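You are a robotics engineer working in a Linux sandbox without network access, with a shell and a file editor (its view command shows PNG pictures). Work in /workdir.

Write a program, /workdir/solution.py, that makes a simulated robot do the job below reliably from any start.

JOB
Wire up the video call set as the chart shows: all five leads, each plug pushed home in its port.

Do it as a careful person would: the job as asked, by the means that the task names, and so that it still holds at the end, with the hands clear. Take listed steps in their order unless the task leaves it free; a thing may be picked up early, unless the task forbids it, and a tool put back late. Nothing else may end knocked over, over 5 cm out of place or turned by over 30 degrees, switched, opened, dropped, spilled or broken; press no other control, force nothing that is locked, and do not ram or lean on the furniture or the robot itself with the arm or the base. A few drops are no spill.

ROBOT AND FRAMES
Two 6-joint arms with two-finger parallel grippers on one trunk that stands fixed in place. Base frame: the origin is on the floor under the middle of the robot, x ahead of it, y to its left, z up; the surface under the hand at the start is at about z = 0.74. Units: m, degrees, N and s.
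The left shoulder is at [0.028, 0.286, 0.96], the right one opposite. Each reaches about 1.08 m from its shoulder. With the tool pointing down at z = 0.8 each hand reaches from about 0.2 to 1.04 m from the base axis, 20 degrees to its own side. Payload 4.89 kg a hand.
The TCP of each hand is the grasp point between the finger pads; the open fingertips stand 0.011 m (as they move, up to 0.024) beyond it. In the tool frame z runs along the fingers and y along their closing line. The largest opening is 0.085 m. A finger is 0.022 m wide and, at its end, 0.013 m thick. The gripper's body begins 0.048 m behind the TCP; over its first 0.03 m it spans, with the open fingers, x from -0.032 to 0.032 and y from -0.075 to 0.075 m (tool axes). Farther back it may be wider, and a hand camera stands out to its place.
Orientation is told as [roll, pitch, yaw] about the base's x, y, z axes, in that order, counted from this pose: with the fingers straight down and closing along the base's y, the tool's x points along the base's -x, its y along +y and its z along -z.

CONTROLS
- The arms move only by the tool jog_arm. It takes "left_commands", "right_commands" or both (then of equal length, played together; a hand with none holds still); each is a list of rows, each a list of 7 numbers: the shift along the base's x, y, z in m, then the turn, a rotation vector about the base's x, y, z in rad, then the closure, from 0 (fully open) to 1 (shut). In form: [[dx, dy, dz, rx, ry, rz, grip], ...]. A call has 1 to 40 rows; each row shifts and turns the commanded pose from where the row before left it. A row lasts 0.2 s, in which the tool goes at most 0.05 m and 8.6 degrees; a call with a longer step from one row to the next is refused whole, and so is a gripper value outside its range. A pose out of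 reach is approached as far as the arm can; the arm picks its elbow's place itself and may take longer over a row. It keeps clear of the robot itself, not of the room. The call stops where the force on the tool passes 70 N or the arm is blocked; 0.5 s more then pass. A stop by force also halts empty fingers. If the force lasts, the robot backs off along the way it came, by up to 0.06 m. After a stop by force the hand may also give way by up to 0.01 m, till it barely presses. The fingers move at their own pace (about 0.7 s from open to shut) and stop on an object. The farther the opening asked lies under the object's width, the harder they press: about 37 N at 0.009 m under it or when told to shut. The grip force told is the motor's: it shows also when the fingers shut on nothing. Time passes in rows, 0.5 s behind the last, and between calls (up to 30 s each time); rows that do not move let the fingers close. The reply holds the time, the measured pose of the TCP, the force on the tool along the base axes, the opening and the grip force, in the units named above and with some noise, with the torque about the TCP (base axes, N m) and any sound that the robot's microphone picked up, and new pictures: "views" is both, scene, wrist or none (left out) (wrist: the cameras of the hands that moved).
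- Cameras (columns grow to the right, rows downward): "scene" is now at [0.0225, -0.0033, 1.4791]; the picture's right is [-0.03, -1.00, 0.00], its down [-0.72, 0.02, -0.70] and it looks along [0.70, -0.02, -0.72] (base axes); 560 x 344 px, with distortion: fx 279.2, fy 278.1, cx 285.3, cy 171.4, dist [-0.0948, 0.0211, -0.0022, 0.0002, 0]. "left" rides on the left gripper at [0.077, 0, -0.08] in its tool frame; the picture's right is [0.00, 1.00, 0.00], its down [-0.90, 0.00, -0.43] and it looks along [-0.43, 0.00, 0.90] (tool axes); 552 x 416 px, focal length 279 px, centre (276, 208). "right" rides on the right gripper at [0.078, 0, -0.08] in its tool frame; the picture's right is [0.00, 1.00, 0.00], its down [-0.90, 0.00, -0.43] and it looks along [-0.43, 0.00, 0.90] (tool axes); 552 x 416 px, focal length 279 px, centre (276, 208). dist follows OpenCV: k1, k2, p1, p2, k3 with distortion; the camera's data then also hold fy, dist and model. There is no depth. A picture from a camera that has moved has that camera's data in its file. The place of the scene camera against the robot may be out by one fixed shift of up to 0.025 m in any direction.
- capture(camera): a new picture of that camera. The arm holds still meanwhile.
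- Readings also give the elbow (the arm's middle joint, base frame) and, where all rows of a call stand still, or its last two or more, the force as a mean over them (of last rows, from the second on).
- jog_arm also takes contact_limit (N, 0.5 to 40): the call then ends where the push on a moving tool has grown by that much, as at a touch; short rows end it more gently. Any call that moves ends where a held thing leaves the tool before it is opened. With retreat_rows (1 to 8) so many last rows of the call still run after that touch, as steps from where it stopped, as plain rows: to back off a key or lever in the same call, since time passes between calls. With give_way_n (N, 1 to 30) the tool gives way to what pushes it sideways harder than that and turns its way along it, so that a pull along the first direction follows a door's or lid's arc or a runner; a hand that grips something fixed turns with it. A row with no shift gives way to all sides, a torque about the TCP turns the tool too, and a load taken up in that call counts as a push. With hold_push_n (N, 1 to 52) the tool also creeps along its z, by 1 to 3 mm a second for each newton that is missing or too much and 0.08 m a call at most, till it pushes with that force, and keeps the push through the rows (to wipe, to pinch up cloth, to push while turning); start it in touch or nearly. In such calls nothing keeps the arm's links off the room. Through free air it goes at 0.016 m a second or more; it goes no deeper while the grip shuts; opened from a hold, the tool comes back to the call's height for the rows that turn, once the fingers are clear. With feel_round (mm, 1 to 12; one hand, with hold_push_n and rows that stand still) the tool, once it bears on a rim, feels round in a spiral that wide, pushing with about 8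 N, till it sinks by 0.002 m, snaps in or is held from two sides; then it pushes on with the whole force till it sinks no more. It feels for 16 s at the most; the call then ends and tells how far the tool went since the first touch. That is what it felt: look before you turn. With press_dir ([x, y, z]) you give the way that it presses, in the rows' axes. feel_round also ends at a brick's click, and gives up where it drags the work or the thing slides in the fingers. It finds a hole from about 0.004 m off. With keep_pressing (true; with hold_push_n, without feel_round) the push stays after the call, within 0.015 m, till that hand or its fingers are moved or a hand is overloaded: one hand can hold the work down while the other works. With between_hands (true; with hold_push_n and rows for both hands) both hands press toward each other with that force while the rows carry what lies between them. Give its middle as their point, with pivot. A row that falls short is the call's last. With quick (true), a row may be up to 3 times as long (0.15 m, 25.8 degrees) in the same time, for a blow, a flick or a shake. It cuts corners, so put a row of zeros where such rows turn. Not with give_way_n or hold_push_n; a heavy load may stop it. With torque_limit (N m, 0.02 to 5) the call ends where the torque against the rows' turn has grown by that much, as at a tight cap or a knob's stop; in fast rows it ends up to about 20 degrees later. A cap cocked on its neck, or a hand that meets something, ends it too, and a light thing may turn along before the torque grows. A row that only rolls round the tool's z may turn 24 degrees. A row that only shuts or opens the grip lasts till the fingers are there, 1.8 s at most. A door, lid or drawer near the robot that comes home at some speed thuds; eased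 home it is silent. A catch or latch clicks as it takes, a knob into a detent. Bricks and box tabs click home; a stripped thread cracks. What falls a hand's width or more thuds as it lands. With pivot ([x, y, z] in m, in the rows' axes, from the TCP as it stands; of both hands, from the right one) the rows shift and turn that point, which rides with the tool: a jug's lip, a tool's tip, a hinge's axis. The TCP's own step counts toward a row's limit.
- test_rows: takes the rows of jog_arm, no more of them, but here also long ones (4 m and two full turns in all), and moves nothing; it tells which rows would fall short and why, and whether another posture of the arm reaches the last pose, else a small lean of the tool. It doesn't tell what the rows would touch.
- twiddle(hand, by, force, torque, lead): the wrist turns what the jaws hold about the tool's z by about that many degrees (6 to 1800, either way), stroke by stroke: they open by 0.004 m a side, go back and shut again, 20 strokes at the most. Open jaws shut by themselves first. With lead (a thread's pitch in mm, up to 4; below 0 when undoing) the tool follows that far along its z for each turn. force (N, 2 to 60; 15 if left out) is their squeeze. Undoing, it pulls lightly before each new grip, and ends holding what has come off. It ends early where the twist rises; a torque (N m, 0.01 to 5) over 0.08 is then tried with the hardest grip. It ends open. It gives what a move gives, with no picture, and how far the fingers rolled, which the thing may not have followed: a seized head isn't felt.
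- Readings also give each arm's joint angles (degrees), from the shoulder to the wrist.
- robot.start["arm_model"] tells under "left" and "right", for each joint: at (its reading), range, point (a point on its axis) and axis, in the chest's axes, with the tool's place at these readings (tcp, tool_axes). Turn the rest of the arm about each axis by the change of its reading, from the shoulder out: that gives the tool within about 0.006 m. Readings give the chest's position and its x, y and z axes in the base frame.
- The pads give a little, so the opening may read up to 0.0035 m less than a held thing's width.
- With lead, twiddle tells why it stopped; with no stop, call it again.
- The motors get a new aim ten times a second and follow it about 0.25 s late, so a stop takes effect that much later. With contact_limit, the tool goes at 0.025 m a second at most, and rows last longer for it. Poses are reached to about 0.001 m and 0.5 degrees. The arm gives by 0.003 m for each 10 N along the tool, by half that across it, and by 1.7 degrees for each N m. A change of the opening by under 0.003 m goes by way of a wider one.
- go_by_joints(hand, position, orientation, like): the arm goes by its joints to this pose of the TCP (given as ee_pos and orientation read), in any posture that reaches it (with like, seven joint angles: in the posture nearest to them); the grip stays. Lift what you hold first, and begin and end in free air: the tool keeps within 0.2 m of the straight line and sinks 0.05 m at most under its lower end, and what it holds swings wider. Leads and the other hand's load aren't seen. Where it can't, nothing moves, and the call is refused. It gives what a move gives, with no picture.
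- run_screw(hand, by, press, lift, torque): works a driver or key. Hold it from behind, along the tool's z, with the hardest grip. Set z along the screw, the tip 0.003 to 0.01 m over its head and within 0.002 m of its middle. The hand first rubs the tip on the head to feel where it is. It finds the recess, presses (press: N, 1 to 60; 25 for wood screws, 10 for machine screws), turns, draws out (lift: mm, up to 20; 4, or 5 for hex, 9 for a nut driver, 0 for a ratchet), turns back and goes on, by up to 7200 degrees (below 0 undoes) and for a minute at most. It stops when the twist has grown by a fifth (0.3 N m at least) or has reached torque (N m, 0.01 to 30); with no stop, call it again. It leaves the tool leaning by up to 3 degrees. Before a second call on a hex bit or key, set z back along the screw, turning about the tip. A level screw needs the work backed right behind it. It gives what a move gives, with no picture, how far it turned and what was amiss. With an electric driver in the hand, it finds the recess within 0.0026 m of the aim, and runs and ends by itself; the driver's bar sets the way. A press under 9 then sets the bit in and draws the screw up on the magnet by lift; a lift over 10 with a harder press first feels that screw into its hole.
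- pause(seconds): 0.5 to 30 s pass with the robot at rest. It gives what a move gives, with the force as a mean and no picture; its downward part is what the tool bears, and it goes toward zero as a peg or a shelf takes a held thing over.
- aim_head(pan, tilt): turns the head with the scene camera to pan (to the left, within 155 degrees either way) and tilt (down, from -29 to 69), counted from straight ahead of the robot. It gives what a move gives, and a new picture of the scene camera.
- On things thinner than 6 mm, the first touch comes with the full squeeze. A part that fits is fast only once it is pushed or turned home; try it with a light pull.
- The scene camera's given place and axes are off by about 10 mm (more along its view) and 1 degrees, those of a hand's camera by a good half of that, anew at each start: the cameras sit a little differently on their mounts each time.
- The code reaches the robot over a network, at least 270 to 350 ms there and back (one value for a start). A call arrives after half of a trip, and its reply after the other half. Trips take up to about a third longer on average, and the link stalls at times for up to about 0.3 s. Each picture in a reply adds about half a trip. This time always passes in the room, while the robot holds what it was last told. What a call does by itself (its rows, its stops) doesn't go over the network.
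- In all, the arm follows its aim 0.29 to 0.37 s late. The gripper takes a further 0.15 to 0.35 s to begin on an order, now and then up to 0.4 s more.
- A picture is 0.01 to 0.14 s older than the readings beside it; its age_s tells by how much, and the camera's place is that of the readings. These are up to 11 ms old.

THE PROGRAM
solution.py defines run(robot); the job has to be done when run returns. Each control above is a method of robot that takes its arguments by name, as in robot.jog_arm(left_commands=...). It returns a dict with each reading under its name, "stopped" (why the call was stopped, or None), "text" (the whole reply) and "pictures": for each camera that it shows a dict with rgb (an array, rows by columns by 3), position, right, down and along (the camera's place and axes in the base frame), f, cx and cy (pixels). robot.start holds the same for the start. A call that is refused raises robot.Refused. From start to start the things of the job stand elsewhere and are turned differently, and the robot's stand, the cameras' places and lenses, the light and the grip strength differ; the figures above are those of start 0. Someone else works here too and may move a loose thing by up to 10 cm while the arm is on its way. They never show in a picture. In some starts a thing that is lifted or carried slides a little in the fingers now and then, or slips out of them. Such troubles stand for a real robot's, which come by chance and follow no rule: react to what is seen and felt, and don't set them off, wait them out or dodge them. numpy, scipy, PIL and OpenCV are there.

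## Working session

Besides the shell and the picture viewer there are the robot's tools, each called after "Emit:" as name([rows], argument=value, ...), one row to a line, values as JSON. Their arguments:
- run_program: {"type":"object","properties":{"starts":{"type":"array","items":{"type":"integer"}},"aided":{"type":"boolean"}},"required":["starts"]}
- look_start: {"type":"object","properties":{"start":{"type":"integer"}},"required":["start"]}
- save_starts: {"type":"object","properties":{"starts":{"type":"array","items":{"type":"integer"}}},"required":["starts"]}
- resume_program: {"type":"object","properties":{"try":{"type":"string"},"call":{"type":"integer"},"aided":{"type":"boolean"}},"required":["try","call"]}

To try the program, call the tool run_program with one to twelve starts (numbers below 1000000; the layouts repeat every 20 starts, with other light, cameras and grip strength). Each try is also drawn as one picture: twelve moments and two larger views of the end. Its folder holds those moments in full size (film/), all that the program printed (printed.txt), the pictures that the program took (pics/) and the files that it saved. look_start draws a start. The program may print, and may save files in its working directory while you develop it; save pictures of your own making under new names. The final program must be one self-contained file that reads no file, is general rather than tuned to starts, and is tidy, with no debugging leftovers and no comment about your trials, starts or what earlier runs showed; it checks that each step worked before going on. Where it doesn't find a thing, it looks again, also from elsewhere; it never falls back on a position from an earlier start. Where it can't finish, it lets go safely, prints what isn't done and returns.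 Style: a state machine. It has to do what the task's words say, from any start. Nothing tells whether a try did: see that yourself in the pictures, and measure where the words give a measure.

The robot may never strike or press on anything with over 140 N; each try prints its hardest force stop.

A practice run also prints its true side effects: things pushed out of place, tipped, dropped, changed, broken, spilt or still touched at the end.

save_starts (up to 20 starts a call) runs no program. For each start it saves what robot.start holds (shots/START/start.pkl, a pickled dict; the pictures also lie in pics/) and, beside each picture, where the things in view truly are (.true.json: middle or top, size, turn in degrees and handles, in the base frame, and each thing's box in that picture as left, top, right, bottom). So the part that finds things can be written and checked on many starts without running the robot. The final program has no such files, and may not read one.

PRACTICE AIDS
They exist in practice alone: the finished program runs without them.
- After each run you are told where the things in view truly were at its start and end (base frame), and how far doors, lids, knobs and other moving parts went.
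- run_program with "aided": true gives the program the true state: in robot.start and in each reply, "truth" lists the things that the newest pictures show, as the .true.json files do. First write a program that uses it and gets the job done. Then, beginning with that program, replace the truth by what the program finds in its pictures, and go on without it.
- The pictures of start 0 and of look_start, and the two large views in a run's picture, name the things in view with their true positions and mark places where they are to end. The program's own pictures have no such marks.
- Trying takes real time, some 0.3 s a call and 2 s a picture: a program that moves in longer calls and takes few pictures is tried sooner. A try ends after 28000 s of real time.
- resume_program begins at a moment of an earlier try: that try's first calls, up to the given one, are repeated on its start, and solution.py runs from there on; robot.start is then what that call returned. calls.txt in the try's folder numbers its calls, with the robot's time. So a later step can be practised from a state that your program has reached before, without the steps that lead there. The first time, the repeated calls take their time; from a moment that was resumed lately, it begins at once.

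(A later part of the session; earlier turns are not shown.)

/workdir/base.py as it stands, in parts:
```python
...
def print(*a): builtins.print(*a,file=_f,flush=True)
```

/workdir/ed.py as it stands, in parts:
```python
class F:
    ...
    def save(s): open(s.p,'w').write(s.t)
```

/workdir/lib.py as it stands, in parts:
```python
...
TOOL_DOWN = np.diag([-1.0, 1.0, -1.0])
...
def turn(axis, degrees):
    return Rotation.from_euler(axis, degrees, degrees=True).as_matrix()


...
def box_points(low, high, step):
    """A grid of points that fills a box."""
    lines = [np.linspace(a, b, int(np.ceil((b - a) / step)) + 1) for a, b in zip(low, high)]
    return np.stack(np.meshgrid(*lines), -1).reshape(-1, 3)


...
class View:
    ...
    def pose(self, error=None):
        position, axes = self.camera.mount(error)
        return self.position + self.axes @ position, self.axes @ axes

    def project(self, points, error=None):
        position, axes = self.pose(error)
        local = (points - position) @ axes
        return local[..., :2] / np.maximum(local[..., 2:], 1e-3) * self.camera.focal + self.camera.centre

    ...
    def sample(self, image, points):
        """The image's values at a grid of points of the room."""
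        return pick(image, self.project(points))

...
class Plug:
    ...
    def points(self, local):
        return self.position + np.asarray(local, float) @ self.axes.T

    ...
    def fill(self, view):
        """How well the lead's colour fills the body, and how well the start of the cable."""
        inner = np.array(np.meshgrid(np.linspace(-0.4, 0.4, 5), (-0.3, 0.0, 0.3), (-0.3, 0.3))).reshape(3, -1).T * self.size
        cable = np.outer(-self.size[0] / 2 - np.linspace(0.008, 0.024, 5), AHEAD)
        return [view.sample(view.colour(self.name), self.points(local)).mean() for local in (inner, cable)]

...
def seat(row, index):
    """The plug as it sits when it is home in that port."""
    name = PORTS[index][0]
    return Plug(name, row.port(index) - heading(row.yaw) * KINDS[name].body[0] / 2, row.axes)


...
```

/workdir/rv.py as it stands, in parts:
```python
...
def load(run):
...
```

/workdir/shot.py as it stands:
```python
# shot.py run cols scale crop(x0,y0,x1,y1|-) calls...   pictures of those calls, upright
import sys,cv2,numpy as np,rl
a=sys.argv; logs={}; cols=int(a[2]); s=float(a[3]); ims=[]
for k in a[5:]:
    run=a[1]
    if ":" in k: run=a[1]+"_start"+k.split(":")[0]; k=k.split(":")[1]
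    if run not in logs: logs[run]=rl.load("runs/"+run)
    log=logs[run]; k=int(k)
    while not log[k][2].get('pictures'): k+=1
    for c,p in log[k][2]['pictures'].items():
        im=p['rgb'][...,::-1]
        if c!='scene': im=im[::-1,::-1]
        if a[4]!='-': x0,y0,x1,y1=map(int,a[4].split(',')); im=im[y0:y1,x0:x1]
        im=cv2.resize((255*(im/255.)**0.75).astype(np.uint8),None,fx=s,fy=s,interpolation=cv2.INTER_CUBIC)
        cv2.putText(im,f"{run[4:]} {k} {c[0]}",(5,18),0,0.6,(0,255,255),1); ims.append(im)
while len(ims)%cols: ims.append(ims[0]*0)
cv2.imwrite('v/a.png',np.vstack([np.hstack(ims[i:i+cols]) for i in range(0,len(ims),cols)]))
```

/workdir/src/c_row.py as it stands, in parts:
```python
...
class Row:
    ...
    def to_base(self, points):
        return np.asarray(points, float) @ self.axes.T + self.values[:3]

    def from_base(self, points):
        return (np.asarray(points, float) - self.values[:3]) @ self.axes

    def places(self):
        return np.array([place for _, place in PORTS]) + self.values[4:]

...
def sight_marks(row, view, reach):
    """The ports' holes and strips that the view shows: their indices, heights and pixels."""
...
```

View /workdir/v/a.png

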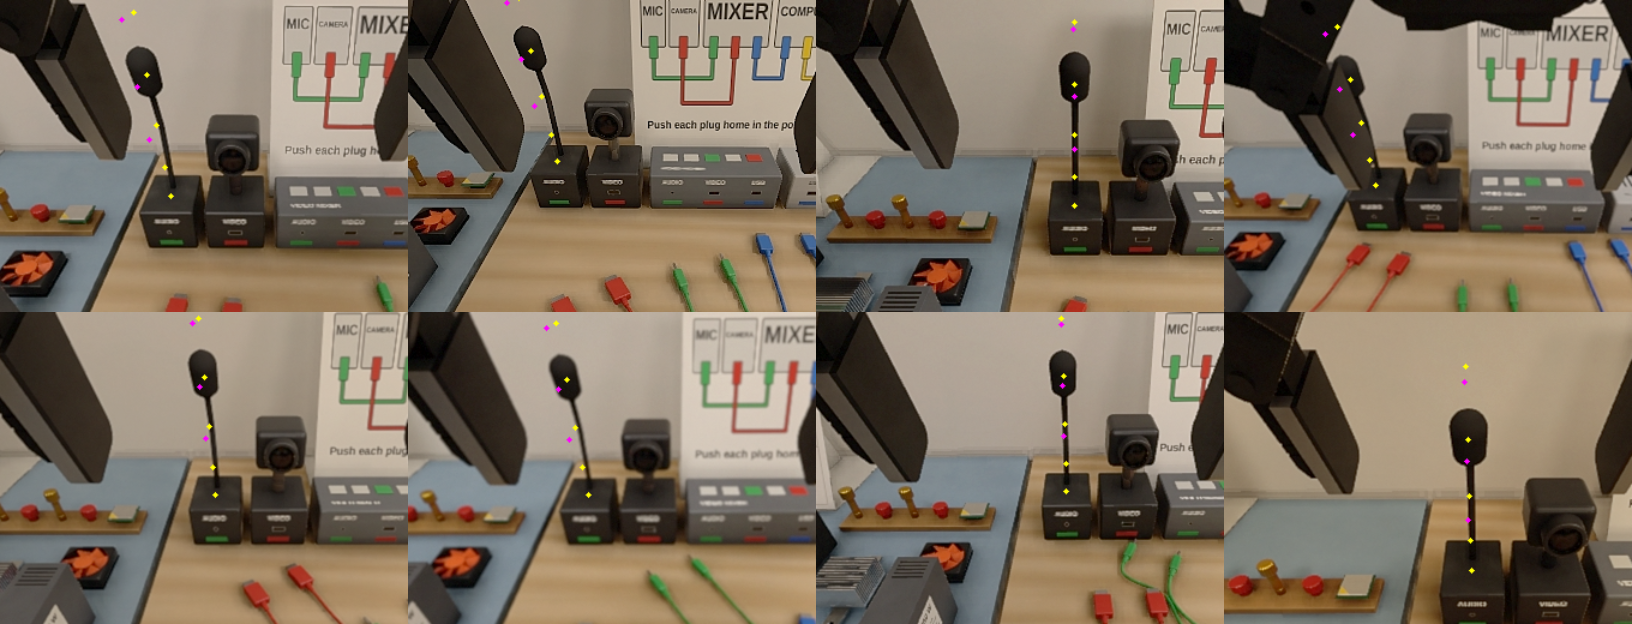

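```bash
cd /workdir && python3 sum.py 016
```

```text
== 016_start4 [764.3 -17.4 739.7 0.1] (cpu 13.6)
  #27 p8 y[-182 -242] y30 q0.95 try 1 CARRY tilt 15 yaw 30 shift -2  
      grasp #32-33>CARRY w15.2 g23 | #34 [-188 -245 87] F [0.2 -0.4 -0.3] w0.0 r 8 LEFT | carry #34-34>SET_DOWN w0.0 g17 | set_down #35-36
  ok: 5 2 3 1 0 4 6se
      1 gaps 
  ok: 8
  #189 p9 w[-42 -194] y15 q1.00 try 1 CARRY tilt 15 yaw 15 shift -2  
      grasp #194-195>CARRY w12.0 g22 | #196 [-48 -196 59] F [0.7 -0.5 -1.6] w0.0 r 5 LEFT | carry #196-196>SET_DOWN w0.0 g19 | set_down #197-198
  ok: 9se 7
      final_check #242-263>FINISH | 10 gaps 
== 016_start5 [865. 31.1 740.2 -0.1] (cpu 13.4)
  ok: 2 9 6 8 5 4 3 1f
      overview #168-175 seated 12345689
  #176 p7 w[-226 -467] y3 q0.00 try 0 
      overview #178-194 seated 12345689
  #195 p0 g[-36 248] y27 q0.74 try 1 SET_DOWN tilt 28 yaw 27 shift -18 clr 4.5 entry [8. -16.] back 
      grasp #203-207 w12.3 g0 | 1 gaps 1:1.9
  #214 p7 w[-14 -19] y49 q0.65 try 1 PULL_CLEAR tilt 0 yaw 49 shift -64  entry [-32. 4.] 
      #221 [-56 -66 28] F [-0.2 -0.7 0.6] w11.6 r 5 LIM | grasp #221-223 w11.6 g0 | overview #224-232 seated 12345689 | 1 gaps 1:1.9
  #233 p0 g[-35 247] y28 q0.67 try 2 PULL_CLEAR tilt 0 yaw 23 shift -34  entry [8. -12.] 
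      #240 [-64 230 29] F [-0.6 -1.5 -0.1] w11.9 r 4 LIM | grasp #240-242 w11.9 g0 | overview #243-250 seated 12345689 | 1 gaps 1:1.5
  #251 p7 w[-14 -17] y49 q0.68 try 2 PULL_CLEAR tilt 0 yaw 45 shift -94  entry [-12. 24.] 
      grasp #258-262 w13.1 g0 | overview #263-270 seated 12345689 | 1 gaps 1:1.9
  #271 p0 g[-37 254] y24 q0.58 try 3 SET_DOWN tilt 28 yaw 24 shift -18 clr 4.5 entry [8. -16.] back 
      grasp #278-282 w13.1 g0 | overview #283-291 seated 12345689 | 1 gaps 1:1.8
  #292 p7 w[-15 -20] y50 q0.58 try 3 PULL_CLEAR tilt 0 yaw 46 shift -69  entry [-24. 12.] 
      grasp #298-302 w13.5 g0 | overview #303-313 seated 12345689 | 1 gaps 1:1.5
  #314 p0 g[-37 256] y26 q0.65 try 4 PULL_CLEAR tilt 0 yaw 26 shift -64  entry [8. -12.] 
      grasp #321-322>PULL_CLEAR w2.6 g43 | pull_clear #323-328 | overview #329-339 seated 12345689 | 1 gaps 1:2.3
  #340 p0 g[-81 202] y21 q1.00 try 1 CARRY tilt 15 yaw 21 shift -2  
      grasp #346-347>CARRY w10.4 g44 | carry #348-348>SET_DOWN w0.2 g33 | set_down #349-350 | 1 gaps 1:2.1
  ok: 0
      1 gaps 1:1.9
  #376 p7 w[-15 -21] y50 q0.66 try 4 PULL_CLEAR tilt 0 yaw 38 shift -99  entry [-12. 24.] 
      grasp #383-384>PULL_CLEAR w2.4 g43 | pull_clear #385-390 | 1 gaps 1:2.1
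  ok: 7
      final_check #417-420>RESEAT | #422 [-24 244 56. ] F [0.6 -0.3 1.1] w28.0 r 15 LIM | reseat #421-424 | 3 gaps 1:2.1 1:2.1
  #429 p1 r[-219 -451] y4 q0.53 try 0 
  #436 p1 r[-6 249] y-12 q0.51 try 1 SET_DOWN tilt 15 yaw -13 shift -18 clr 4.5 entry [8. 12.] 
      #439 [-18 264 80] F [-0.7 1.2 1.1] w2.4 r 6 LIM | approach #438-440
  #445 p1 r[-3 249] y-13 q0.50 try 2 PULL_CLEAR tilt 0 yaw -17 shift -55  entry [0. 16.] 
      grasp #451-455 w11.7 g0
  #460 p1 r[-4 243] y4 q0.47 try 3 SET_DOWN tilt 15 yaw 4 shift -18 clr 4.5 entry [0. -24.] 
      #464 [-31. 225 37] F [-2.4 -2. -0.1] w1.4 r 4 LIM | approach #462-465
  #470 p1 r[-3 253] y-3 q0.17 try 3 
  #476 p1 r[-246 -453] y-177 q0.34 try 0 
      overview #479-510 seated 0123456789 | final_check #517-520>RESEAT | #524 [-27 244 50] F [-0.5 -2.4 1.6] w12.1 heard: pop | reseat #521-525 | 4 gaps 1:3.1 1:3.3 1:3.3
  #530 p1 r[-12 246] y-8 q0.57 try 4 PULL_CLEAR tilt 0 yaw -8 shift -35  entry [0. -16.] 
      #533 [-44 236. 58] F [-0.8 -0.9 1.4] w3.2 r 10 LIM | approach #532-534
  #539 p1 r[-11 246] y-8 q0.55 try 5 SET_DOWN tilt 15 yaw -8 shift -18 clr 4.5 entry [-16. -16.] 
      #546 [-34 249 35] F [-0.1 -0.7 0.2] w28.5 r 3 LIM | grasp #546-548 w28.5 g0
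  #553 p1 r[-35 262] y174 q0.53 try 1 SET_DOWN tilt 0 yaw -7 shift 0 clr 4.5 entry [0. 24.] 
      #556 [-34 285 36] F [-0.7 1.2 0.6] w1.3 r 14 LIM | approach #555-557
  #562 p1 r[-26 259] y173 q0.81 try 2 SET_DOWN tilt 0 yaw -7 shift 12 clr 4.5 entry [0. -24.] 
      #565 [-37 235 59] F [-0.2 -1. 0.5] w2.0 r 10 LIM | approach #564-566
  #571 p1 r[-24 260] y173 q0.83 try 3 SET_DOWN tilt 0 yaw -7 shift 12 clr 4.5 entry [0. -24.] 
      #574 [-34 237 59] F [-0.3 -0.9 1.1] w2.3 r 10 LIM | approach #573-575
  #580 p1 r[-26 260] y-6 q0.87 try 4 PULL_CLEAR tilt 0 yaw -15 shift -35  entry [0. 16.] 
      grasp #586-587>PULL_CLEAR w2.6 g43 | pull_clear #588-593
  ok: 1
      final_check #615-636>FINISH | 10 gaps 6:1.1
== 016_start6 [765.3 -117.6 739.8 0. ] (cpu 13.8)
      #27 [-54 307 125] F [-0.1 -0.4 -0.9] w85.3 r 7 the force on the tool passed its limit at 70 N (the readings
  ok: 1
      #44 [-54 305 122] F [-5.5 -2.6 4.9] w85.1 r 7 the force on the tool passed its limit at 70 N (the readings | overview #40-49 seated 1
  ok: 0 2 8
      overview #100-119 seated 0128
  ok: 9
      overview #134-149 seated 01289 | 1 gaps 
  ok: 7
      overview #164-199 seated 012789 | 1 gaps 3:None
  ok: 5
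      overview #214-220 seated 0125789
  ok: 4
      overview #234-241 seated 01245789
  ok: 6
      #264 [-59 307 110. ] F [-0.4 -0.4 0.6] w85.3 r 6 the force on the tool passed its limit at 70 N (the readings | overview #256-270 seated 012456789
  #271 p3 r[-18 225] y5 q0.37 try 1 PULL_CLEAR tilt 0 yaw 1 shift -55  entry [0. -16.] 
      grasp #277-278>PULL_CLEAR w3.3 g32 | pull_clear #279-284 | overview #285-296 seated 012456789
  #297 p3 r[-33 233] y-16 q0.56 try 2 PULL_CLEAR tilt 0 yaw -16 shift -55  entry [-4. -16.] 
      grasp #304-305>PULL_CLEAR w2.6 g32 | pull_clear #306-311
  #316 p3 r[-78 210] y-14 q0.74 try 1 CARRY tilt 15 yaw -14 shift -2  
      grasp #322-323>CARRY w20.1 g32 | #324 [-85 212 97] F [-0.3 0. 0.2] w0.2 r 8 LEFT | carry #324-324>SET_DOWN w0.2 g25 | set_down #325-326
  ok: 3se
      final_check #353-374>FINISH | 10 gaps 
== 016_start7 [814.2 31.4 740.2 -0.1] (cpu 13.6)
  ok: 9 7 5 4 6 2 3
      #154 [-54 320 122] F [0.1 -0.5 0.7] w85.3 r 7 the force on the tool passed its limit at 70 N (the readings
  ok: 1 0
  #188 p8 y[-85 -315] y-34 q1.00 try 1 CARRY tilt 15 yaw -34 shift -2  
      approach #190-190
  ok: 8sef
      final_check #218-239>FINISH | 10 gaps 6:-1.0
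== 016_start8 [814.8 -68.3 739.7 -0.1] (cpu 13.4)
  #27 p0 g[-153 146] y27 q1.00 try 1 CARRY tilt 15 yaw 27 shift -2 clr 4.5 entry [0. 0.] 
      approach #29-29
  ok: 7 6
  #70 p8 y[-31 -323] y-22 q1.00 try 1 CARRY tilt 15 yaw -22 shift -2  
      approach #72-72
  ok: 4 5 0se 3 1
  #169 p2 g[-130 38] y-61 q1.00 try 1 CARRY tilt 15 yaw -61 shift -2 clr 4.5 entry [0. -4.] 
      #174 [-133. 46 37] F [0.8 0.5 1.1] w0.2 r 3 LIM | approach #172-175
  #180 p2 g[-129 41] y-64 q1.00 try 2 CARRY tilt 15 yaw -64 shift -2 clr 4.5 entry [-16. -8.] 
      approach #183-188
  #193 p2 g[-109 35] y-65 q0.98 try 1 CARRY tilt 15 yaw -65 shift -2 clr 4.5 entry [0. -4.] 
      grasp #202-205>CARRY w11.1 g21 | carry #206-208>INSERT w11.1 g20 | #209 [-35 160 56. ] F [-1.2 1.5 1.3] w11.1 r 9 LIM | #211 [-27 159 58] F [-2. -0.6 0.2] w10.5 the left tool went since the first touch: [0.0073, -0.0003, 0.0017] r 3 it sank | insert #209-212>SET_DOWN at [-37.5 0. -0.8] | set_down #213-218
  ok: 2 8sef 9se
      final_check #285-306>FINISH | 10 gaps 
== 016_start9 [814.7 -17.9 740.7 -0.2] (cpu 14.1)
  ok: 8f 9 6sef 7 5
      1 gaps 
  ok: 4
      overview #140-146 seated 456789 | 1 gaps 4:1.0
  ok: 3
      overview #160-166 seated 3456789 | 1 gaps 4:1.1
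  ok: 0 1se 2
      final_check #222-223>RESEAT | reseat #224-226>INSERT | #227 [-25 326 50] F [-0.5 -1.7 0.6] w10.7 r 5 LIM | insert #227-232>RELEASE at [-3.4 0.9 -0.1] | final_check #239-260>FINISH | 11 gaps 0:4.5
== 016_start10 [813.5 -117.5 740.2 0.3] (cpu 13.2)
  ok: 8 4 3se 0 2 1 5
  #153 p9 w[-165 -144] y20 q1.00 try 1 SET_DOWN tilt 0 yaw 20 shift 12 clr 4.5 entry [-12. 16.] 
      grasp #160-163>SET_DOWN w12.2 g33 | set_down #164-169
  ok: 9 6
  #210 p7 w[-180 -87] y62 q0.97 try 1 CARRY tilt 15 yaw 62 shift -2  
      approach #213-213
  ok: 7se
      final_check #240-261>FINISH | 10 gaps 
== 016_start11 [664.3 -117.6 740.1 0.2] (cpu 12.7)
  ok: 6
  #45 p7 w[-122 19] y-10 q0.86 try 1 CARRY tilt 15 yaw -10 shift -2  
      approach #48-51
  ok: 8 0 3 1 2se 9s 7se 4 5
      final_check #227-248>FINISH | 10 gaps 
```

```bash
cd /workdir && python3 shot.py 016 3 1.0 - 5:146 5:152 5:196 5:215 5:420 5:437 5:520 5:531 5:554; sed -n '/^inspect #14[0-9]/,/^inspect #176/p' runs/016_start5/dbg.txt | cut -c1-220; sed -n '/^final_check #517/,/^inspect #530/p' runs/016_start5/dbg.txt | cut -c1-220
```

```text
final_check #517-520 -> RESEAT 
     #524 [-27.4 244.2 50.8] F [-0.5 -2.4 1.6] w12.1 heard: pop
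reseat #521-525 -> OVERVIEW 
overview #526-529 -> INSPECT seated 023456789 | 1 r[-11 250] y-3 q0.86 
inspect #530-531 -> APPROACH port 1 l r[-12 246] y-8 q0.57 try 4 PULL_CLEAR tilt 0 yaw -8 shift -35 clr 1.0 entry [0. -16.] 
```

View /workdir/v/a.png

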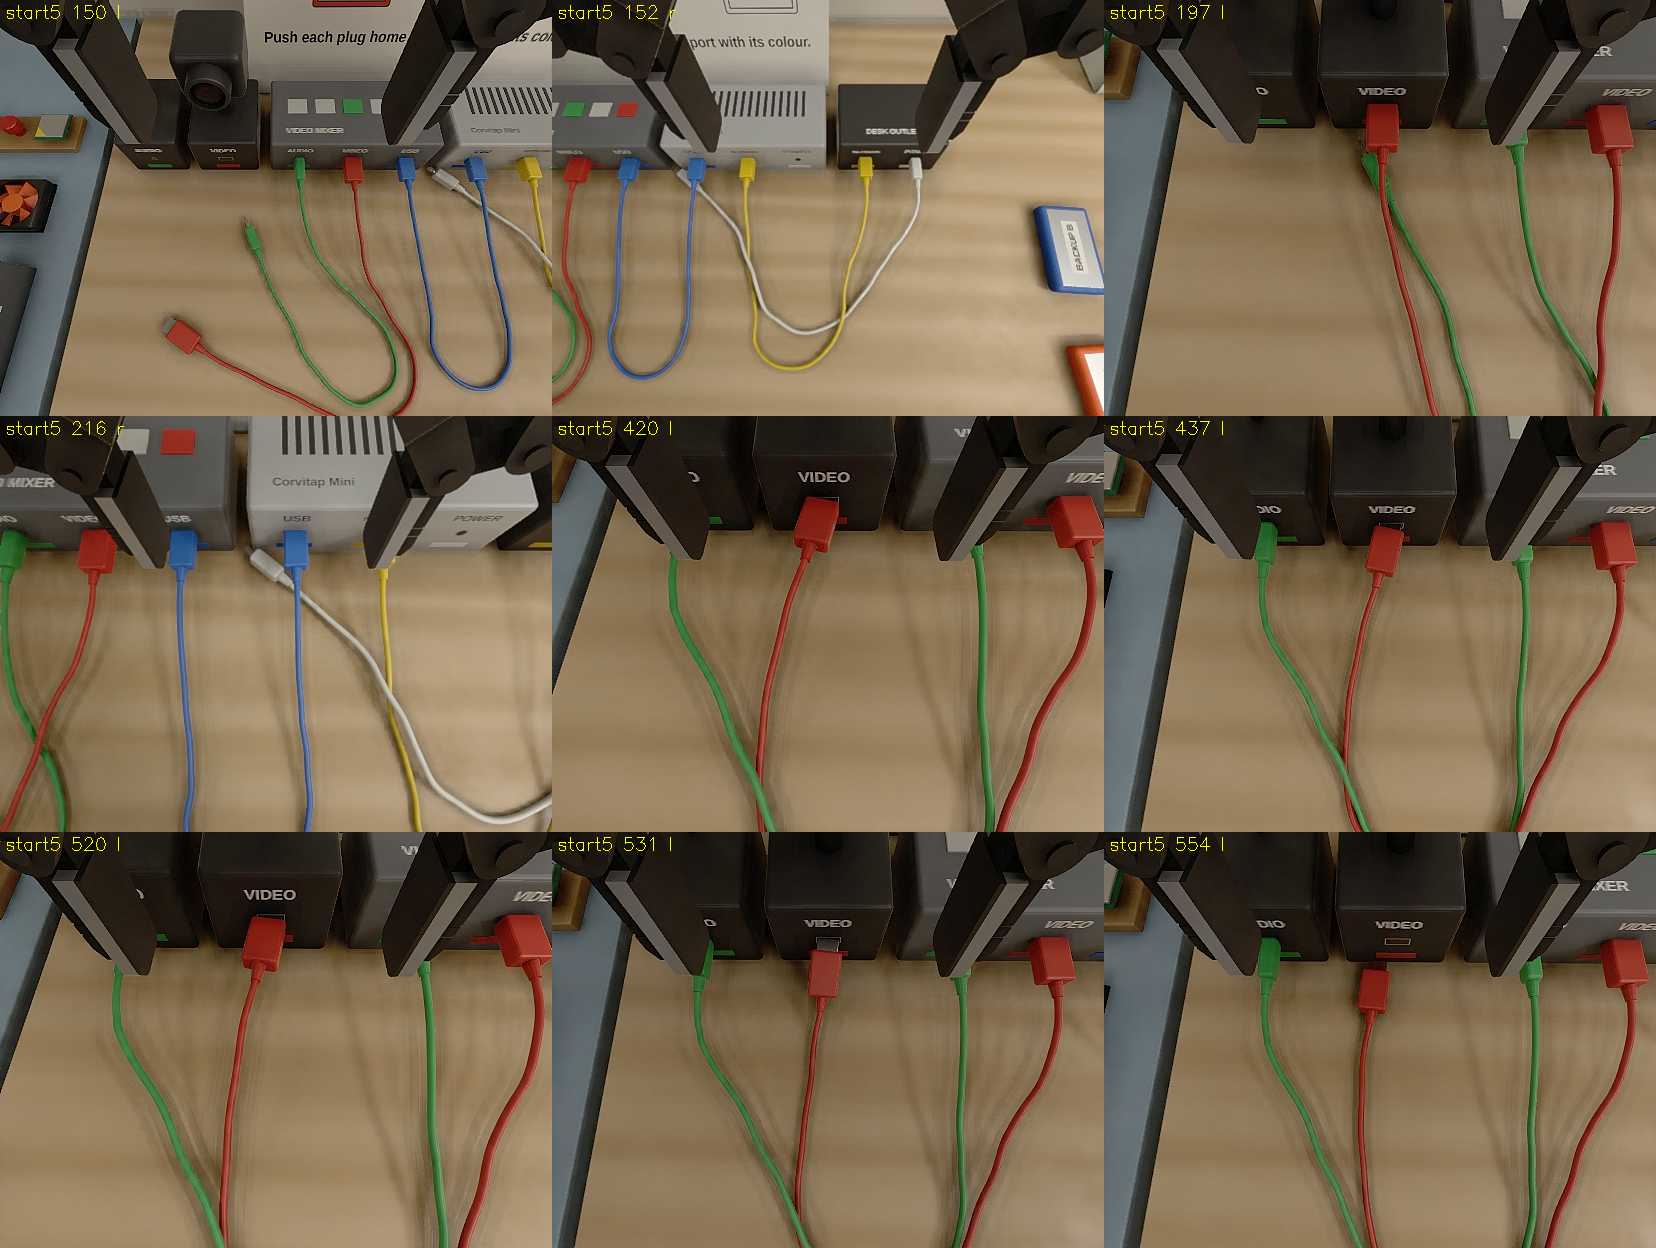

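```bash
cd /workdir && python3 - <<'E'
from rv import *
get=load('016_start5'); row=get(170).row
for n in list(range(153,168))+list(range(421,425))+list(range(521,526)):
    name,kw,rep=get.raw[n]
    if name!='jog_arm': print(n,name); continue
    extra=[l[:200] for l in rep['text'].split('\n') if l.strip() and not l.startswith(("left","right","chest","t:","head"))]
    print(n,len(kw.get('left_commands',[])),{k:v for k,v in kw.items() if 'commands' not in k},row.from_base(rep['left_ee_pos'])*1e3,rep['left_orientation'],rep['left_contact_force'],rep['left_gripper_width'],extra)
E
python3 shot.py 016 4 1.6 150,30,410,230 5:155 5:159 5:169 5:171 5:173 5:175 5:211 5:213
```

```text
153 6 {} [-129.   275.5  109.9] [0.1, 11.9, -0.3] [-0.8, 0.2, -0.4] 0.0855 []
154 capture
155 13 {} [-197.4  271.6  101. ] [0.0, -14.9, 57.5] [-0.7, 0.0, 0.5] 0.0279 []
156 14 {'contact_limit': 5} [-191.1  271.1   35.6] [0.0, -14.9, 57.5] [0.1, -1.0, -0.4] 0.0279 []
157 capture
158 5 {'contact_limit': 4} [-195.8  272.4   27.7] [0.0, -14.9, 57.5] [-0.1, -0.1, 0.0] 0.0279 []
159 5 {} [-195.8  272.3   27.8] [0.0, -14.9, 57.5] [-0.2, 0.3, 0.8] 0.0201 []
160 8 {'contact_limit': 4} [-195.6  273.7   97.9] [0.0, -14.9, 57.5] [-0.3, 0.4, -1.4] 0.0201 []
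161 16 {'contact_limit': 4} [-59.  243.7  99.5] [0.2, -15.0, 0.1] [-0.7, -0.3, -0.3] 0.0201 []
162 7 {'contact_limit': 4} [-39.8 243.7  50.9] [0.2, -14.9, -0.4] [0.1, 0.1, 0.3] 0.0201 []
163 13 {'contact_limit': 18.0} [-33.1 242.4  50.6] [0.1, -14.4, -0.6] [-2.4, 0.1, -0.6] 0.0201 ["stopped in row 8 (left hand): the force on the tool changed by as much as was asked; the commanded pose now lies on the row's line, as far along as the tool got"]
164 2 {} [-33.8 242.2  50.3] [-0.3, -14.8, -0.4] [-0.2, -0.9, 0.5] 0.0201 []
165 3 {'feel_round': 5, 'hold_push_n': 18.0, 'press_dir': [0.9999966649825326, -0.002582638924144077, 0.0]} [-23.4 245.1  53.8] [-0.3, -12.3, 0.0] [-2.5, 0.2, -0.1] 0.0201 ['the left tool went since the first touch: [0.0094, 0.0019, 0.0026]', 'heard: snap', 'stopped in row 3 (left hand): it sank and bears again, or is held from two sides; the commanded pose is now the measured one']
166 4 {} [-23.4 245.1  53.8] [-0.3, -12.3, 0.0] [1.1, 0.4, -0.1] 0.0327 []
167 6 {} [-32.4 243.6  91.7] [-0.3, -12.3, 0.0] [0.3, 0.6, -0.7] 0.0327 []
421 6 {} [-41.  244.3 101.8] [-0.1, -15.2, 0.0] [0.8, 0.2, 0.1] 0.028 []
422 15 {'contact_limit': 4} [-24.8 244.3  56. ] [0.0, -15.2, 0.0] [0.6, -0.3, 1.1] 0.028 ["stopped in row 15 (left hand): the force on the tool changed by as much as was asked; the commanded pose now lies on the row's line, as far along as the tool got"]
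423 4 {} [-24.8 244.3  56. ] [0.0, -15.2, 0.0] [-0.1, -0.8, 1.1] 0.0401 []
424 6 {} [-36.1 244.7  94. ] [0.0, -15.2, 0.0] [-0.5, -0.4, 0.1] 0.0401 []
521 6 {} [-39.2 243.8  99.7] [0.0, -15.2, 0.0] [0.1, 0.3, -0.3] 0.0273 []
522 14 {'contact_limit': 4} [-27.7 244.3  51.3] [0.1, -15.1, 0.0] [-2.6, 0.0, 1.8] 0.0273 []
523 5 {} [-27.2 244.4  51.1] [0.1, -15.1, 0.0] [-1.4, -0.1, 1.1] 0.0 []
524 4 {} [-27.4 244.2  50.8] [0.1, -15.2, 0.0] [-0.5, -2.4, 1.6] 0.0121 ['heard: pop']
525 6 {} [-38.9 243.4  88.8] [0.1, -15.1, 0.0] [0.7, -0.2, 0.3] 0.0121 []
```

View /workdir/v/a.png

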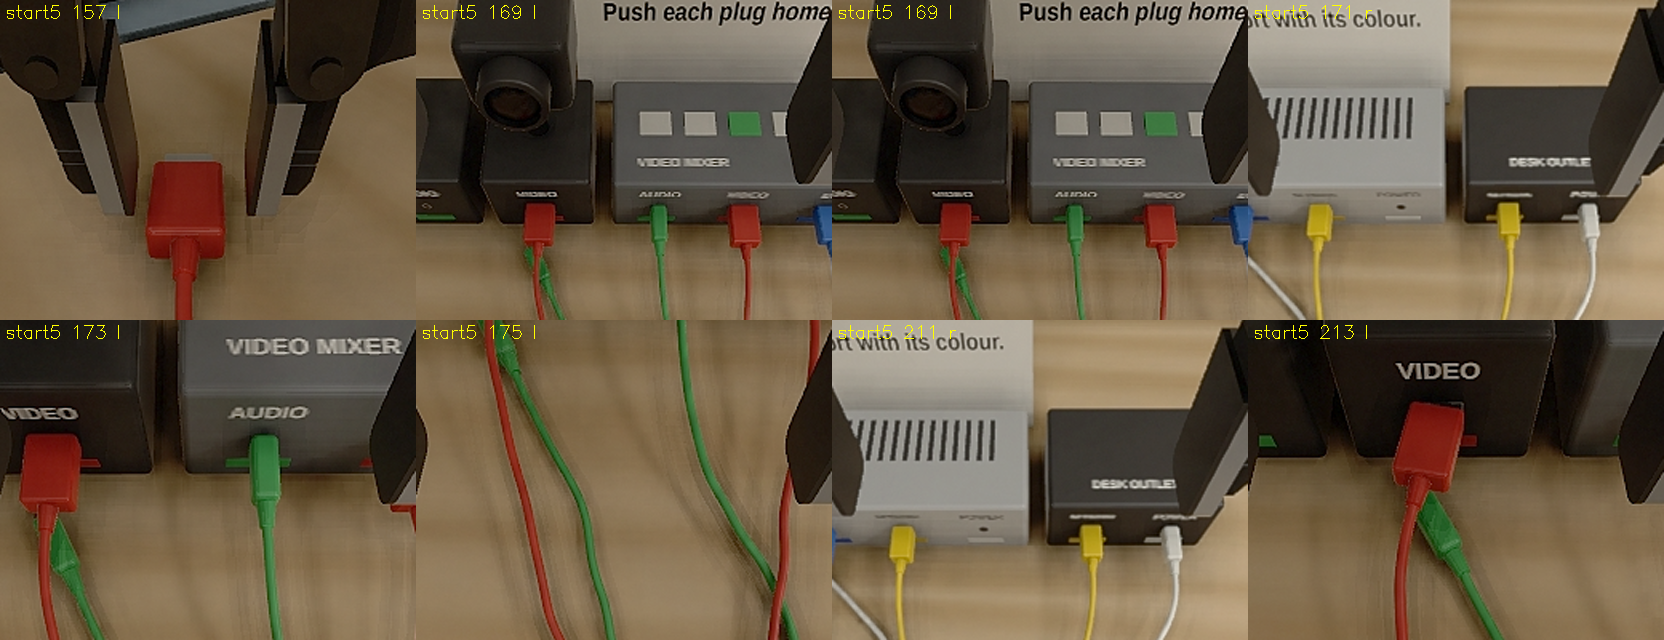

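```bash
cd /workdir && python3 - <<'E'
from rv import *
for s,ns in ((7,(188,190,191)),(8,(27,29,30,70,72,73)),(10,(210,211,213,214)),(11,(47,48,49,50,51))):
    get=load('016_start%d'%s); row=get(100).row
    for n in ns:
        name,kw,rep=get.raw[n]
        if name!='jog_arm': print(s,n,name); continue
        h='left' if 'left_commands' in kw else 'right'
        R=np.array(kw[h+'_commands']); prev=get.raw[n-1][2]
        want=np.array(prev[h+'_ee_pos'])+R[:,:3].sum(0)
        extra=[l[:200] for l in rep['text'].split('\n') if l.strip() and not l.startswith(("left","right","chest","t:","head","stops so"))]
        print(s,n,h,len(R),row.from_base(rep[h+'_ee_pos'])*1e3,'miss',(rep[h+'_ee_pos']-want)*1e3,rep[h+'_orientation'],rep[h+'_contact_force'],rep[h+'_gripper_width'],rep[h+'_joint angles'],extra)
E
```

```text
Traceback (most recent call last):
  File "<stdin>", line 9, in <module>
KeyError: 'right_ee_pos'
```

```bash
cd /workdir && cat > t_col.py <<'E'
from rv import *
import glob
runs=['014_start%d'%s for s in range(4)]+['016_start%d'%s for s in range(4,12)]
for run in runs:
    get=load(run); ns=sorted(get.recs)
    for hand in ('left','right'):
        # the last overview of that hand: seated plugs are known
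        cand=[n for n in ns if get.recs[n]['hand']==hand and len(get.recs[n]['seated'])>=9 and get.recs[n]['position'][2]>0.96]
        v=get(cand[-1]); out=[]
        rgb=cv2.GaussianBlur(v.rgb,(0,0),0.6)
        for i in ((3,2,4) if hand=='left' else (5,6,7)):
            p=seat(v.row,i); c=np.median(v.sample(rgb,p.points(box_points((-.008,-.002,p.size[2]/2),(.008,.002,p.size[2]/2),.002))),axis=0)
            out.append('%s%s %.2f'%(p.name[0],c.astype(int),p.fill(v)[0]))
        print(run[4:],hand[0],v.camera.gain.round(2),' '.join(out))
E
python3 t_col.py
```

```text
Traceback (most recent call last):
  File "/workdir/t_col.py", line 9, in <module>
    v=get(cand[-1]); out=[]
          ~~~~^^^^
IndexError: list index out of range
```

```bash
cd /workdir && python3 - <<'E'
from rv import *
for s,ns in ((7,(188,190,191)),(8,(27,29,30,70,72,73)),(10,(210,211,213,214)),(11,(48,49,50,51))):
    get=load('016_start%d'%s); row=get(100).row
    for n in ns:
        name,kw,rep=get.raw[n]
        if name!='jog_arm': print(s,n,name); continue
        h='left' if 'left_commands' in kw else 'right'
        R=np.array(kw[h+'_commands']); k=n-1
        while h+'_ee_pos' not in get.raw[k][2]: k-=1
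        prev=get.raw[k][2]
        want=np.array(prev[h+'_ee_pos'])+R[:,:3].sum(0)
        extra=[l[:200] for l in rep['text'].split('\n') if l.strip() and not l.startswith(("left","right","chest","t:","head","stops so"))]
        print(s,n,h,len(R),row.from_base(rep[h+'_ee_pos'])*1e3,'miss',(rep[h+'_ee_pos']-want)*1e3,rep[h+'_orientation'],rep[h+'_contact_force'],rep[h+'_gripper_width'],rep[h+'_joint angles'],extra)
E
sed -i "s/\['position'\]\[2\]>0.96/['position'][2]>0.9/; s/len(get.recs\[n\]\['seated'\])>=9/len(get.recs[n]['seated'])>=10/" t_col.py; python3 t_col.py
```

```text
7 188 right 7 [ -47.6 -315.7  108.5] miss [ 1.9 -0.4 -1.3] [0.1, 11.8, 0.0] [-0.8, -0.4, -0.1] 0.0853 [0.0, 44.6, 0.0, 68.9, 101.6, 89.8, 0.1] []
7 190 right 10 [ -95.6 -310.3  104. ] miss [-4.1 -0.2  2.8] [0.0, -14.7, -34.1] [-0.3, -0.3, -0.1] 0.0238 [3.8, 32.5, 0.0, 99.2, 143.3, 98.9, 36.9] []
7 191 right 7 [ -96.1 -188.9  233.8] miss [ 3.9  1.1 -1.2] [-0.2, 5.1, -0.2] [-0.8, -0.5, 0.2] 0.0849 [10.5, 33.5, 0.0, 69.9, 98.4, 89.2, 10.7] []
8 27 left 5 [-90.4 142.2 109.9] miss [ 1.3 -2.8 -0.1] [0.4, 12.2, 0.0] [-0.3, -0.2, 0.5] 0.0853 [16.3, 48.8, 0.0, 61.0, 98.0, 87.0, 15.9] []
8 29 left 9 [-156.5  139.8  103.3] miss [ 2.8 -1.1  2.2] [0.0, -14.8, 26.8] [-0.2, 0.7, -0.8] 0.0027 [23.0, 35.2, 0.0, 93.9, 138.8, 101.2, 48.7] []
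8 30 left 6 [-100.2  189.3  234.4] miss [-0.2 -0.7 -0.6] [0.1, 4.8, 0.1] [0.8, 0.1, 0.9] 0.0849 [13.3, 34.9, 0.0, 67.7, 98.0, 89.0, 13.4] []
8 70 right 7 [ -55.1 -319.3  109.3] miss [-4.2  3.8 -1.2] [0.1, 11.9, -0.1] [0.2, 0.5, 0.5] 0.0853 [-7.9, 42.3, 0.0, 73.2, 103.8, 91.5, -7.7] []
8 72 right 9 [ -33.5 -322.1  100.8] miss [ 5.2 -2.7 -0.4] [0.1, -15.0, -22.5] [-0.4, -0.3, 0.4] 0.0234 [-7.0, 36.7, 0.0, 93.3, 144.5, 93.9, 15.0] []
8 73 right 7 [-100.1 -192.3  237.8] miss [-0.1 -2.3  2.8] [0.0, 5.1, 0.0] [0.1, -0.2, -0.3] 0.0852 [2.2, 28.7, 0.0, 76.9, 100.5, 89.9, 2.2] []
10 210 left 8 [-158.5  401.4  240.9] miss [2.  1.9 1.3] [-0.1, 0.1, 0.3] [0.6, 0.2, 0.1] 0.0853 [0.3, 17.5, 0.0, 93.6, 111.1, 89.9, 0.4] []
10 211 right 6 [-121.6  -88.4  105.7] miss [ 0.6 -2.2 -4.6] [-0.3, 11.9, 0.2] [-1.3, 0.8, -0.1] 0.0851 [6.7, 38.1, 0.0, 81.1, 107.3, 88.8, 6.3] []
10 213 right 13 [-182.2  -90.2  102.7] miss [1.7 4.4 1.5] [0.2, -15.2, 62.3] [0.1, 0.0, -0.6] 0.0203 [2.1, 24.6, 0.0, 111.6, 143.6, 76.7, -59.4] []
10 214 right 11 [-102.4 -189.7  235.4] miss [-2.4  0.3  0.4] [-0.1, 5.3, 0.1] [-0.4, -0.7, -0.2] 0.085 [-1.8, 27.3, 0.0, 79.2, 101.2, 90.3, -1.8] []
11 48 right 8 [-130.4   19.8  102.5] miss [-0.1 -0.7  1.4] [0.0, -15.1, -9.4] [0.0, -0.5, 0.6] 0.02 [24.3, 22.3, 0.0, 117.4, 152.3, 98.3, 32.8] []
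11 49 right 14 [-130.    20.6   37.9] miss [ 0.3  0.6 -2.5] [0.0, -15.0, -9.4] [0.8, 0.2, 0.4] 0.02 [24.3, 30.2, 0.0, 118.9, 161.7, 98.3, 32.8] []
11 50 capture
11 51 right 5 [-129.6   19.7   99.2] miss [ 0.4 -0.9  1.3] [0.0, -15.1, -9.4] [-0.3, -1.3, 0.6] 0.02 [24.3, 22.7, 0.0, 117.5, 152.9, 98.3, 32.8] []
start0 l [1.1 1.2 1.3] r[136  22  13] 1.00 g[30 97 34] 1.00 b[ 25  66 125] 1.00
start0 r [1.1 1.1 1.1] b[ 22  62 115] 0.79 y[149 117   5] 1.00 w[147 139 127] 1.00
start1 l [1.1 1.1 1.1] r[124  20  13] 1.00 g[26 84 27] 0.94 b[ 24  61 114] 0.94
start1 r [1.  1.  0.9] b[ 21  59 112] 1.00 y[150 117   7] 1.00 w[149 140 128] 0.99
start2 l [1. 1. 1.] r[131  25  16] 1.00 g[35 97 39] 0.98 b[ 33  69 119] 0.89
start2 r [1. 1. 1.] b[ 19  54 102] 1.00 y[139 107   5] 1.00 w[143 133 120] 0.98
start3 l [1.4 1.4 1.5] r[122  17   9] 1.00 g[25 91 29] 1.00 b[ 23  62 119] 0.93
start3 r [1.2 1.2 1.2] b[ 21  61 118] 1.00 y[150 118   5] 1.00 w[152 143 134] 1.00
start4 l [1. 1. 1.] r[121  21  12] 1.00 g[28 91 34] 0.99 b[ 24  61 110] 1.00
start4 r [0.9 0.9 0.9] b[ 26  62 111] 0.99 y[146 113   8] 1.00 w[148 138 125] 0.96
start5 l [1.1 1.  1. ] r[128  26  15] 1.00 g[33 94 37] 1.00 b[ 34  69 117] 1.00
start5 r [0.9 0.9 0.9] b[ 26  62 109] 1.00 y[150 118   8] 1.00 w[152 142 127] 0.99
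start6 l [1.1 1.1 1.1] r[129  26  17] 1.00 g[35 94 38] 0.97 b[ 33  66 113] 0.95
start6 r [0.9 0.9 0.9] b[17 50 92] 1.00 y[130 101   6] 1.00 w[137 128 114] 0.95
start7 l [1.1 1.1 1.1] r[125  21  13] 1.00 g[29 91 31] 0.98 b[ 27  64 117] 0.98
start7 r [1.1 1.1 1.1] b[ 20  58 114] 1.00 y[151 118   5] 1.00 w[152 143 131] 0.99
start8 l [1.1 1.1 1.1] r[137  25  15] 1.00 g[ 36 101  41] 1.00 b[ 36  73 126] 0.99
start8 r [1. 1. 1.] b[ 24  58 102] 1.00 y[140 108   6] 1.00 w[146 136 121] 0.98
start9 l [1.3 1.3 1.3] r[136  20  12] 1.00 g[26 95 31] 1.00 b[ 32  72 135] 1.00
start9 r [1.2 1.2 1.2] b[ 16  52 104] 1.00 y[139 107   4] 1.00 w[145 135 126] 1.00
start10 l [1.3 1.3 1.3] r[141  24  15] 1.00 g[ 32 102  37] 0.97 b[ 28  70 134] 1.00
start10 r [1.1 1.  1. ] b[ 19  56 103] 1.00 y[140 110   6] 1.00 w[140 131 117] 0.93
start11 l [1.  1.1 1.1] r[126  20  11] 1.00 g[31 94 31] 1.00 b[ 29  63 114] 1.00
start11 r [1. 1. 1.] b[ 19  55 104] 1.00 y[143 111   5] 1.00 w[145 136 123] 0.97
```

```bash
cd /workdir && cat > t_settle.py <<'E'
from rv import *
rows=[]
for run in ['014_start%d'%s for s in range(4)]+['016_start%d'%s for s in range(4,12)]:
    get=load(run); raw=get.raw
    cam={}; aim={}; last={}; ok={}
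    st=raw[0][2]
    for h in ('left','right'):
        aim[h]=np.array(st[h+'_ee_pos']); last[h]=aim[h]; ok[h]=True
    for n,(name,kw,rep) in enumerate(raw[1:],1):
        if name=='jog_arm':
            h='left' if 'left_commands' in kw else 'right'
            R=np.array(kw[h+'_commands']); aim[h]=aim[h]+R[:,:3].sum(0); last[h]=np.array(rep[h+'_ee_pos'])
            lastinfo=(len(R),np.linalg.norm(R[0,:3]),np.linalg.norm(R[0,3:6]),int((abs(R[:,:6]).sum(1)==0).sum()))
            if rep['stopped'] or 'hold_push_n' in kw: aim[h]=last[h]; ok[h]=False
            else: rows.append(('j',ok[h],*(last[h]-aim[h]),*lastinfo,0,0,0))
        elif name=='capture':
            h=kw['camera']; p=rep['pictures'][h]; A=np.array([p['right'],p['down'],p['along']]).T; P=np.array(p['position'])
            if h not in cam: cam[h]=(aim[h]-P)@A; continue
            tool=P+A@cam[h]
            rows.append(('c',ok[h],*(last[h]-aim[h]),*lastinfo,*(tool-aim[h])))
            if np.linalg.norm(last[h]-aim[h])>0.004 and len(rows)%4==0: print(run,n,h,ok[h],'reply-aim',(last[h]-aim[h])*1e3,'pic-aim',(tool-aim[h])*1e3,np.round(lastinfo,3),p.get('age_s'))
import pickle; pickle.dump(rows,open('v/settle.pkl','wb'))
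for k in 'jc':
    a=np.array([r[2:] for r in rows if r[0]==k and r[1]])
    print(k,len(a),'reply-aim rms',a[:,:3].std(0)*1e3,'pic-aim',a[:,-3:].std(0)*1e3, 'pct',np.percentile(np.linalg.norm(a[:,:3],axis=1),[50,90,99])*1e3,np.percentile(np.linalg.norm(a[:,-3:],axis=1),[50,90,99])*1e3)
print(raw[2][2].keys(), raw[2][2]['text'][:600])
E
python3 t_settle.py | tail -50
```

```text
014_start0 190 right False reply-aim [0.8 2.4 3.3] pic-aim [1.4 1.9 1. ] [8. 0. 0. 1.] 0.026
014_start0 279 left False reply-aim [-2.4  1.6 -3.4] pic-aim [-3.1  1.3 -5.7] [4. 0. 0. 4.] 0.053
014_start0 346 right False reply-aim [-0.7  3.2  5. ] pic-aim [-0.9  4.4  4.6] [13.  0.  0.  1.] 0.026
014_start0 350 right False reply-aim [-0.9  3.4  4.9] pic-aim [-0.4  3.8  5.6] [3. 0. 0. 1.] 0.055
014_start0 354 right False reply-aim [-2.4  0.9  4.5] pic-aim [-0.1  2.3  4.2] [3. 0. 0. 1.] 0.031
014_start1 79 left False reply-aim [ 1.8 -3.9 -1.7] pic-aim [ 0.3 -2.4 -1.6] [2. 0. 0. 1.] 0.077
014_start1 96 left False reply-aim [ 2.1 -4.3 -1.6] pic-aim [ 0.3 -2.2 -1.6] [2. 0. 0. 1.] 0.079
014_start1 138 left False reply-aim [ 0.5 -1.2 -4. ] pic-aim [-0.2 -0.8 -3.6] [8. 0. 0. 1.] 0.091
014_start1 176 left False reply-aim [-1.2  4.5 -2.3] pic-aim [-2.6  3.4 -1.4] [5. 0. 0. 1.] 0.078
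014_start3 81 right True reply-aim [-3.1  2.5 -1.2] pic-aim [-2.   2.6 -1.9] [5. 0. 0. 1.] 0.045
014_start3 132 left False reply-aim [-0.7 -2.7  3.4] pic-aim [-0.9 -0.7  2.7] [8. 0. 0. 1.] 0.041
014_start3 190 left False reply-aim [-4.   4.   4.5] pic-aim [-2.5  4.4  3.8] [6. 0. 0. 1.] 0.024
014_start3 284 right False reply-aim [-4.9 -1.4  0. ] pic-aim [-4.2 -1.3 -0.5] [13.  0.  0.  1.] 0.047
014_start3 288 right False reply-aim [-3.6 -0.9 -2.2] pic-aim [-3.9 -0.9 -3.4] [3. 0. 0. 1.] 0.031
016_start4 147 right False reply-aim [-3.6  2.4 -0.1] pic-aim [-3.7  3.3  0.1] [8. 0. 0. 1.] 0.052
016_start4 155 right False reply-aim [-3.3  2.8 -2. ] pic-aim [-3.9  2.2 -1.3] [4. 0. 0. 4.] 0.028
016_start5 50 right True reply-aim [ 3.7 -1.2  2.2] pic-aim [2.  0.2 1.5] [14.  0.  0.  1.] 0.097
016_start5 378 right False reply-aim [ 3.4  1.2 -3.1] pic-aim [ 1.3  2.9 -2.9] [8. 0. 0. 1.] 0.1
016_start5 502 left False reply-aim [ 4.2 -0.9 -0.6] pic-aim [ 3.1 -1.1  0.5] [6. 0. 0. 1.] 0.093
016_start5 506 left False reply-aim [-0.6 -3.7  1.8] pic-aim [-0.2 -2.   3.1] [6. 0. 0. 1.] 0.082
016_start5 514 left False reply-aim [ 1.9 -2.5  2.9] pic-aim [ 2.7 -1.7  1.8] [6. 0. 0. 1.] 0.098
016_start6 8 left True reply-aim [-2.7 -0.7 -2.9] pic-aim [-1.4 -1.7 -2.5] [7.  0.  0.1 1. ] 0.093
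016_start6 217 left False reply-aim [ 3.2 -3.6 -0.2] pic-aim [ 4.4 -2.4  1.3] [8. 0. 0. 1.] 0.104
016_start6 366 right False reply-aim [ 4.2 -2.5  2.3] pic-aim [ 3.3 -2.3  3.4] [13.  0.  0.  1.] 0.101
016_start6 374 right False reply-aim [ 3.5 -1.2  2. ] pic-aim [ 2.9 -0.8  2.3] [3. 0. 0. 1.] 0.117
016_start7 63 left True reply-aim [-0.4 -4.4 -1.4] pic-aim [ 0.5 -5.2 -1.2] [8. 0. 0. 1.] 0.046
016_start7 84 left True reply-aim [ 2.5 -2.3 -3.5] pic-aim [ 2.6 -4.3 -2.5] [7. 0. 0. 1.] 0.028
016_start7 228 left False reply-aim [ 0.1  1.3 -4.8] pic-aim [ 0.1  0.3 -5.7] [3. 0. 0. 1.] 0.023
016_start8 71 right False reply-aim [-5.   3.7 -0.5] pic-aim [-3.   3.8  0.9] [7. 0. 0. 1.] 0.05
016_start8 240 right False reply-aim [ 1.9 -6.4 -4.8] pic-aim [ 3.8 -4.8 -2.3] [8. 0. 0. 1.] 0.03
016_start9 183 right False reply-aim [-3.7  3.6 -0.9] pic-aim [-3.8  3.8 -1.7] [8. 0. 0. 1.] 0.106
016_start9 204 right False reply-aim [-4.2  3.2 -1. ] pic-aim [-4.2  3.7 -1.9] [2. 0. 0. 1.] 0.1
016_start9 221 right False reply-aim [-4.6  3.2 -1.2] pic-aim [-4.7  3.7 -2.2] [2. 0. 0. 1.] 0.093
016_start9 238 right False reply-aim [-4.2  3.1 -0.9] pic-aim [-3.6  2.5 -2. ] [2. 0. 0. 1.] 0.116
016_start9 254 right False reply-aim [-4.2 -0.3 -1.4] pic-aim [-3.6  1.2 -1.1] [3. 0. 0. 1.] 0.097
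016_start9 258 right False reply-aim [-3.3  2.2 -1.6] pic-aim [-3.4  1.6 -1.4] [4. 0. 0. 1.] 0.121
016_start10 140 right False reply-aim [ 3.8  2.2 -3.5] pic-aim [ 2.4  3.9 -4.3] [14.  0.  0.  1.] 0.034
016_start10 239 left False reply-aim [ 6.4 -0.3  1.5] pic-aim [6.2 1.2 2.6] [8. 0. 0. 1.] 0.043
016_start10 243 left False reply-aim [ 4.4 -1.   0.1] pic-aim [3.5 1.  1.1] [4. 0. 0. 1.] 0.03
j 427 reply-aim rms [1.5 1.8 1.7] pic-aim [0. 0. 0.] pct [2.2 4.1 8.5] [0. 0. 0.]
c 204 reply-aim rms [1.3 1.7 1.6] pic-aim [1.4 1.9 1.7] pct [2.1 3.9 6.9] [2.2 4.3 7.5]
dict_keys(['stopped', 'text', 'taken', 'truth', 'pictures']) taken
```

```bash
cd /workdir && cat > t_pose.py <<'E'
from rv import *
import sys
out=[]
for run in sys.argv[2:]:
    get=load(run); raw=get.raw; cam={}; last={h:(np.array(raw[0][2][h+'_ee_pos']),turn('xyz',raw[0][2][h+'_orientation'])@TOOL_DOWN) for h in ('left','right')}
    for n,(name,kw,rep) in enumerate(raw[1:],1):
        if name=='jog_arm':
            h='left' if 'left_commands' in kw else 'right'
            last[h]=(np.array(rep[h+'_ee_pos']),turn('xyz',rep[h+'_orientation'])@TOOL_DOWN); R=np.array(kw[h+'_commands'])
        elif name=='capture':
            h=kw['camera']; p=rep['pictures'][h]; A=np.array([p['right'],p['down'],p['along']]).T; P=np.array(p['position'])
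            if h not in cam: cam[h]=((last[h][0]-P)@A,A.T@last[h][1]); continue
            if n<22 or n>160: continue
            v=get(n)
            if v.row.from_base(v.position)[2]>0.15: continue
            m=sight_marks(v.row,v,0.004)
            if not m or len(m[0])<4: continue
            pts=v.row.to_base(np.c_[0.0*m[0],v.row.places()[m[0]],m[1]])
            picpos=P+A@cam[h][0]; picax=Rotation.from_matrix(A@cam[h][1]).as_matrix()
            aim=2*v.position-last[h][0]
            rec=[]
            for pos,ax in ((aim,last[h][1]),(last[h][0],last[h][1]),(v.position.copy(),last[h][1]),(picpos,picax),(picpos,last[h][1]),((picpos+last[h][0])/2,last[h][1]),((picpos+last[h][0]+aim)/3,last[h][1])):
                v.position,v.axes=pos,ax
                e=np.median(v.project(pts)-m[2],axis=0)*np.linalg.norm(pts.mean(0)-v.pose()[0])/279*1e3
                rec.append(e)
            out.append(np.r_[np.ravel(rec),(picpos-last[h][0])*1e3,(aim-last[h][0])*1e3])
np.save(sys.argv[1],out)
E
python3 t_pose.py v/p1.npy 014_start0 014_start1 014_start2 014_start3 016_start4 016_start5 & python3 t_pose.py v/p2.npy 016_start6 016_start7 016_start8 016_start9 016_start10 016_start11; wait; python3 - <<'E'
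import numpy as np
np.set_printoptions(precision=2,suppress=True,linewidth=200)
a=np.vstack([np.load('/workdir/v/p1.npy'),np.load('/workdir/v/p2.npy')]); print(len(a))
for i,n in enumerate(['aim','reply','mid','pic','picpos+replyax','pic+reply','all3']): print(n,a[:,2*i:2*i+2].mean(0),a[:,2*i:2*i+2].std(0))
print('pic-reply',a[:,14:17].std(0),'aim-reply',a[:,17:20].std(0))
E
```

```text
100
aim [ 0.13 -0.04] [0.96 1.03]
reply [ 0.12 -0.05] [0.84 0.92]
mid [ 0.12 -0.04] [0.83 0.89]
pic [-0.15 -0.08] [1.1 1.5]
picpos+replyax [-0.14  0.01] [1.06 1.41]
pic+reply [-0.01 -0.02] [0.73 0.91]
all3 [ 0.03 -0.02] [0.7  0.82]
pic-reply [1.23 1.03 1.13] aim-reply [0.68 0.63 0.63]
```

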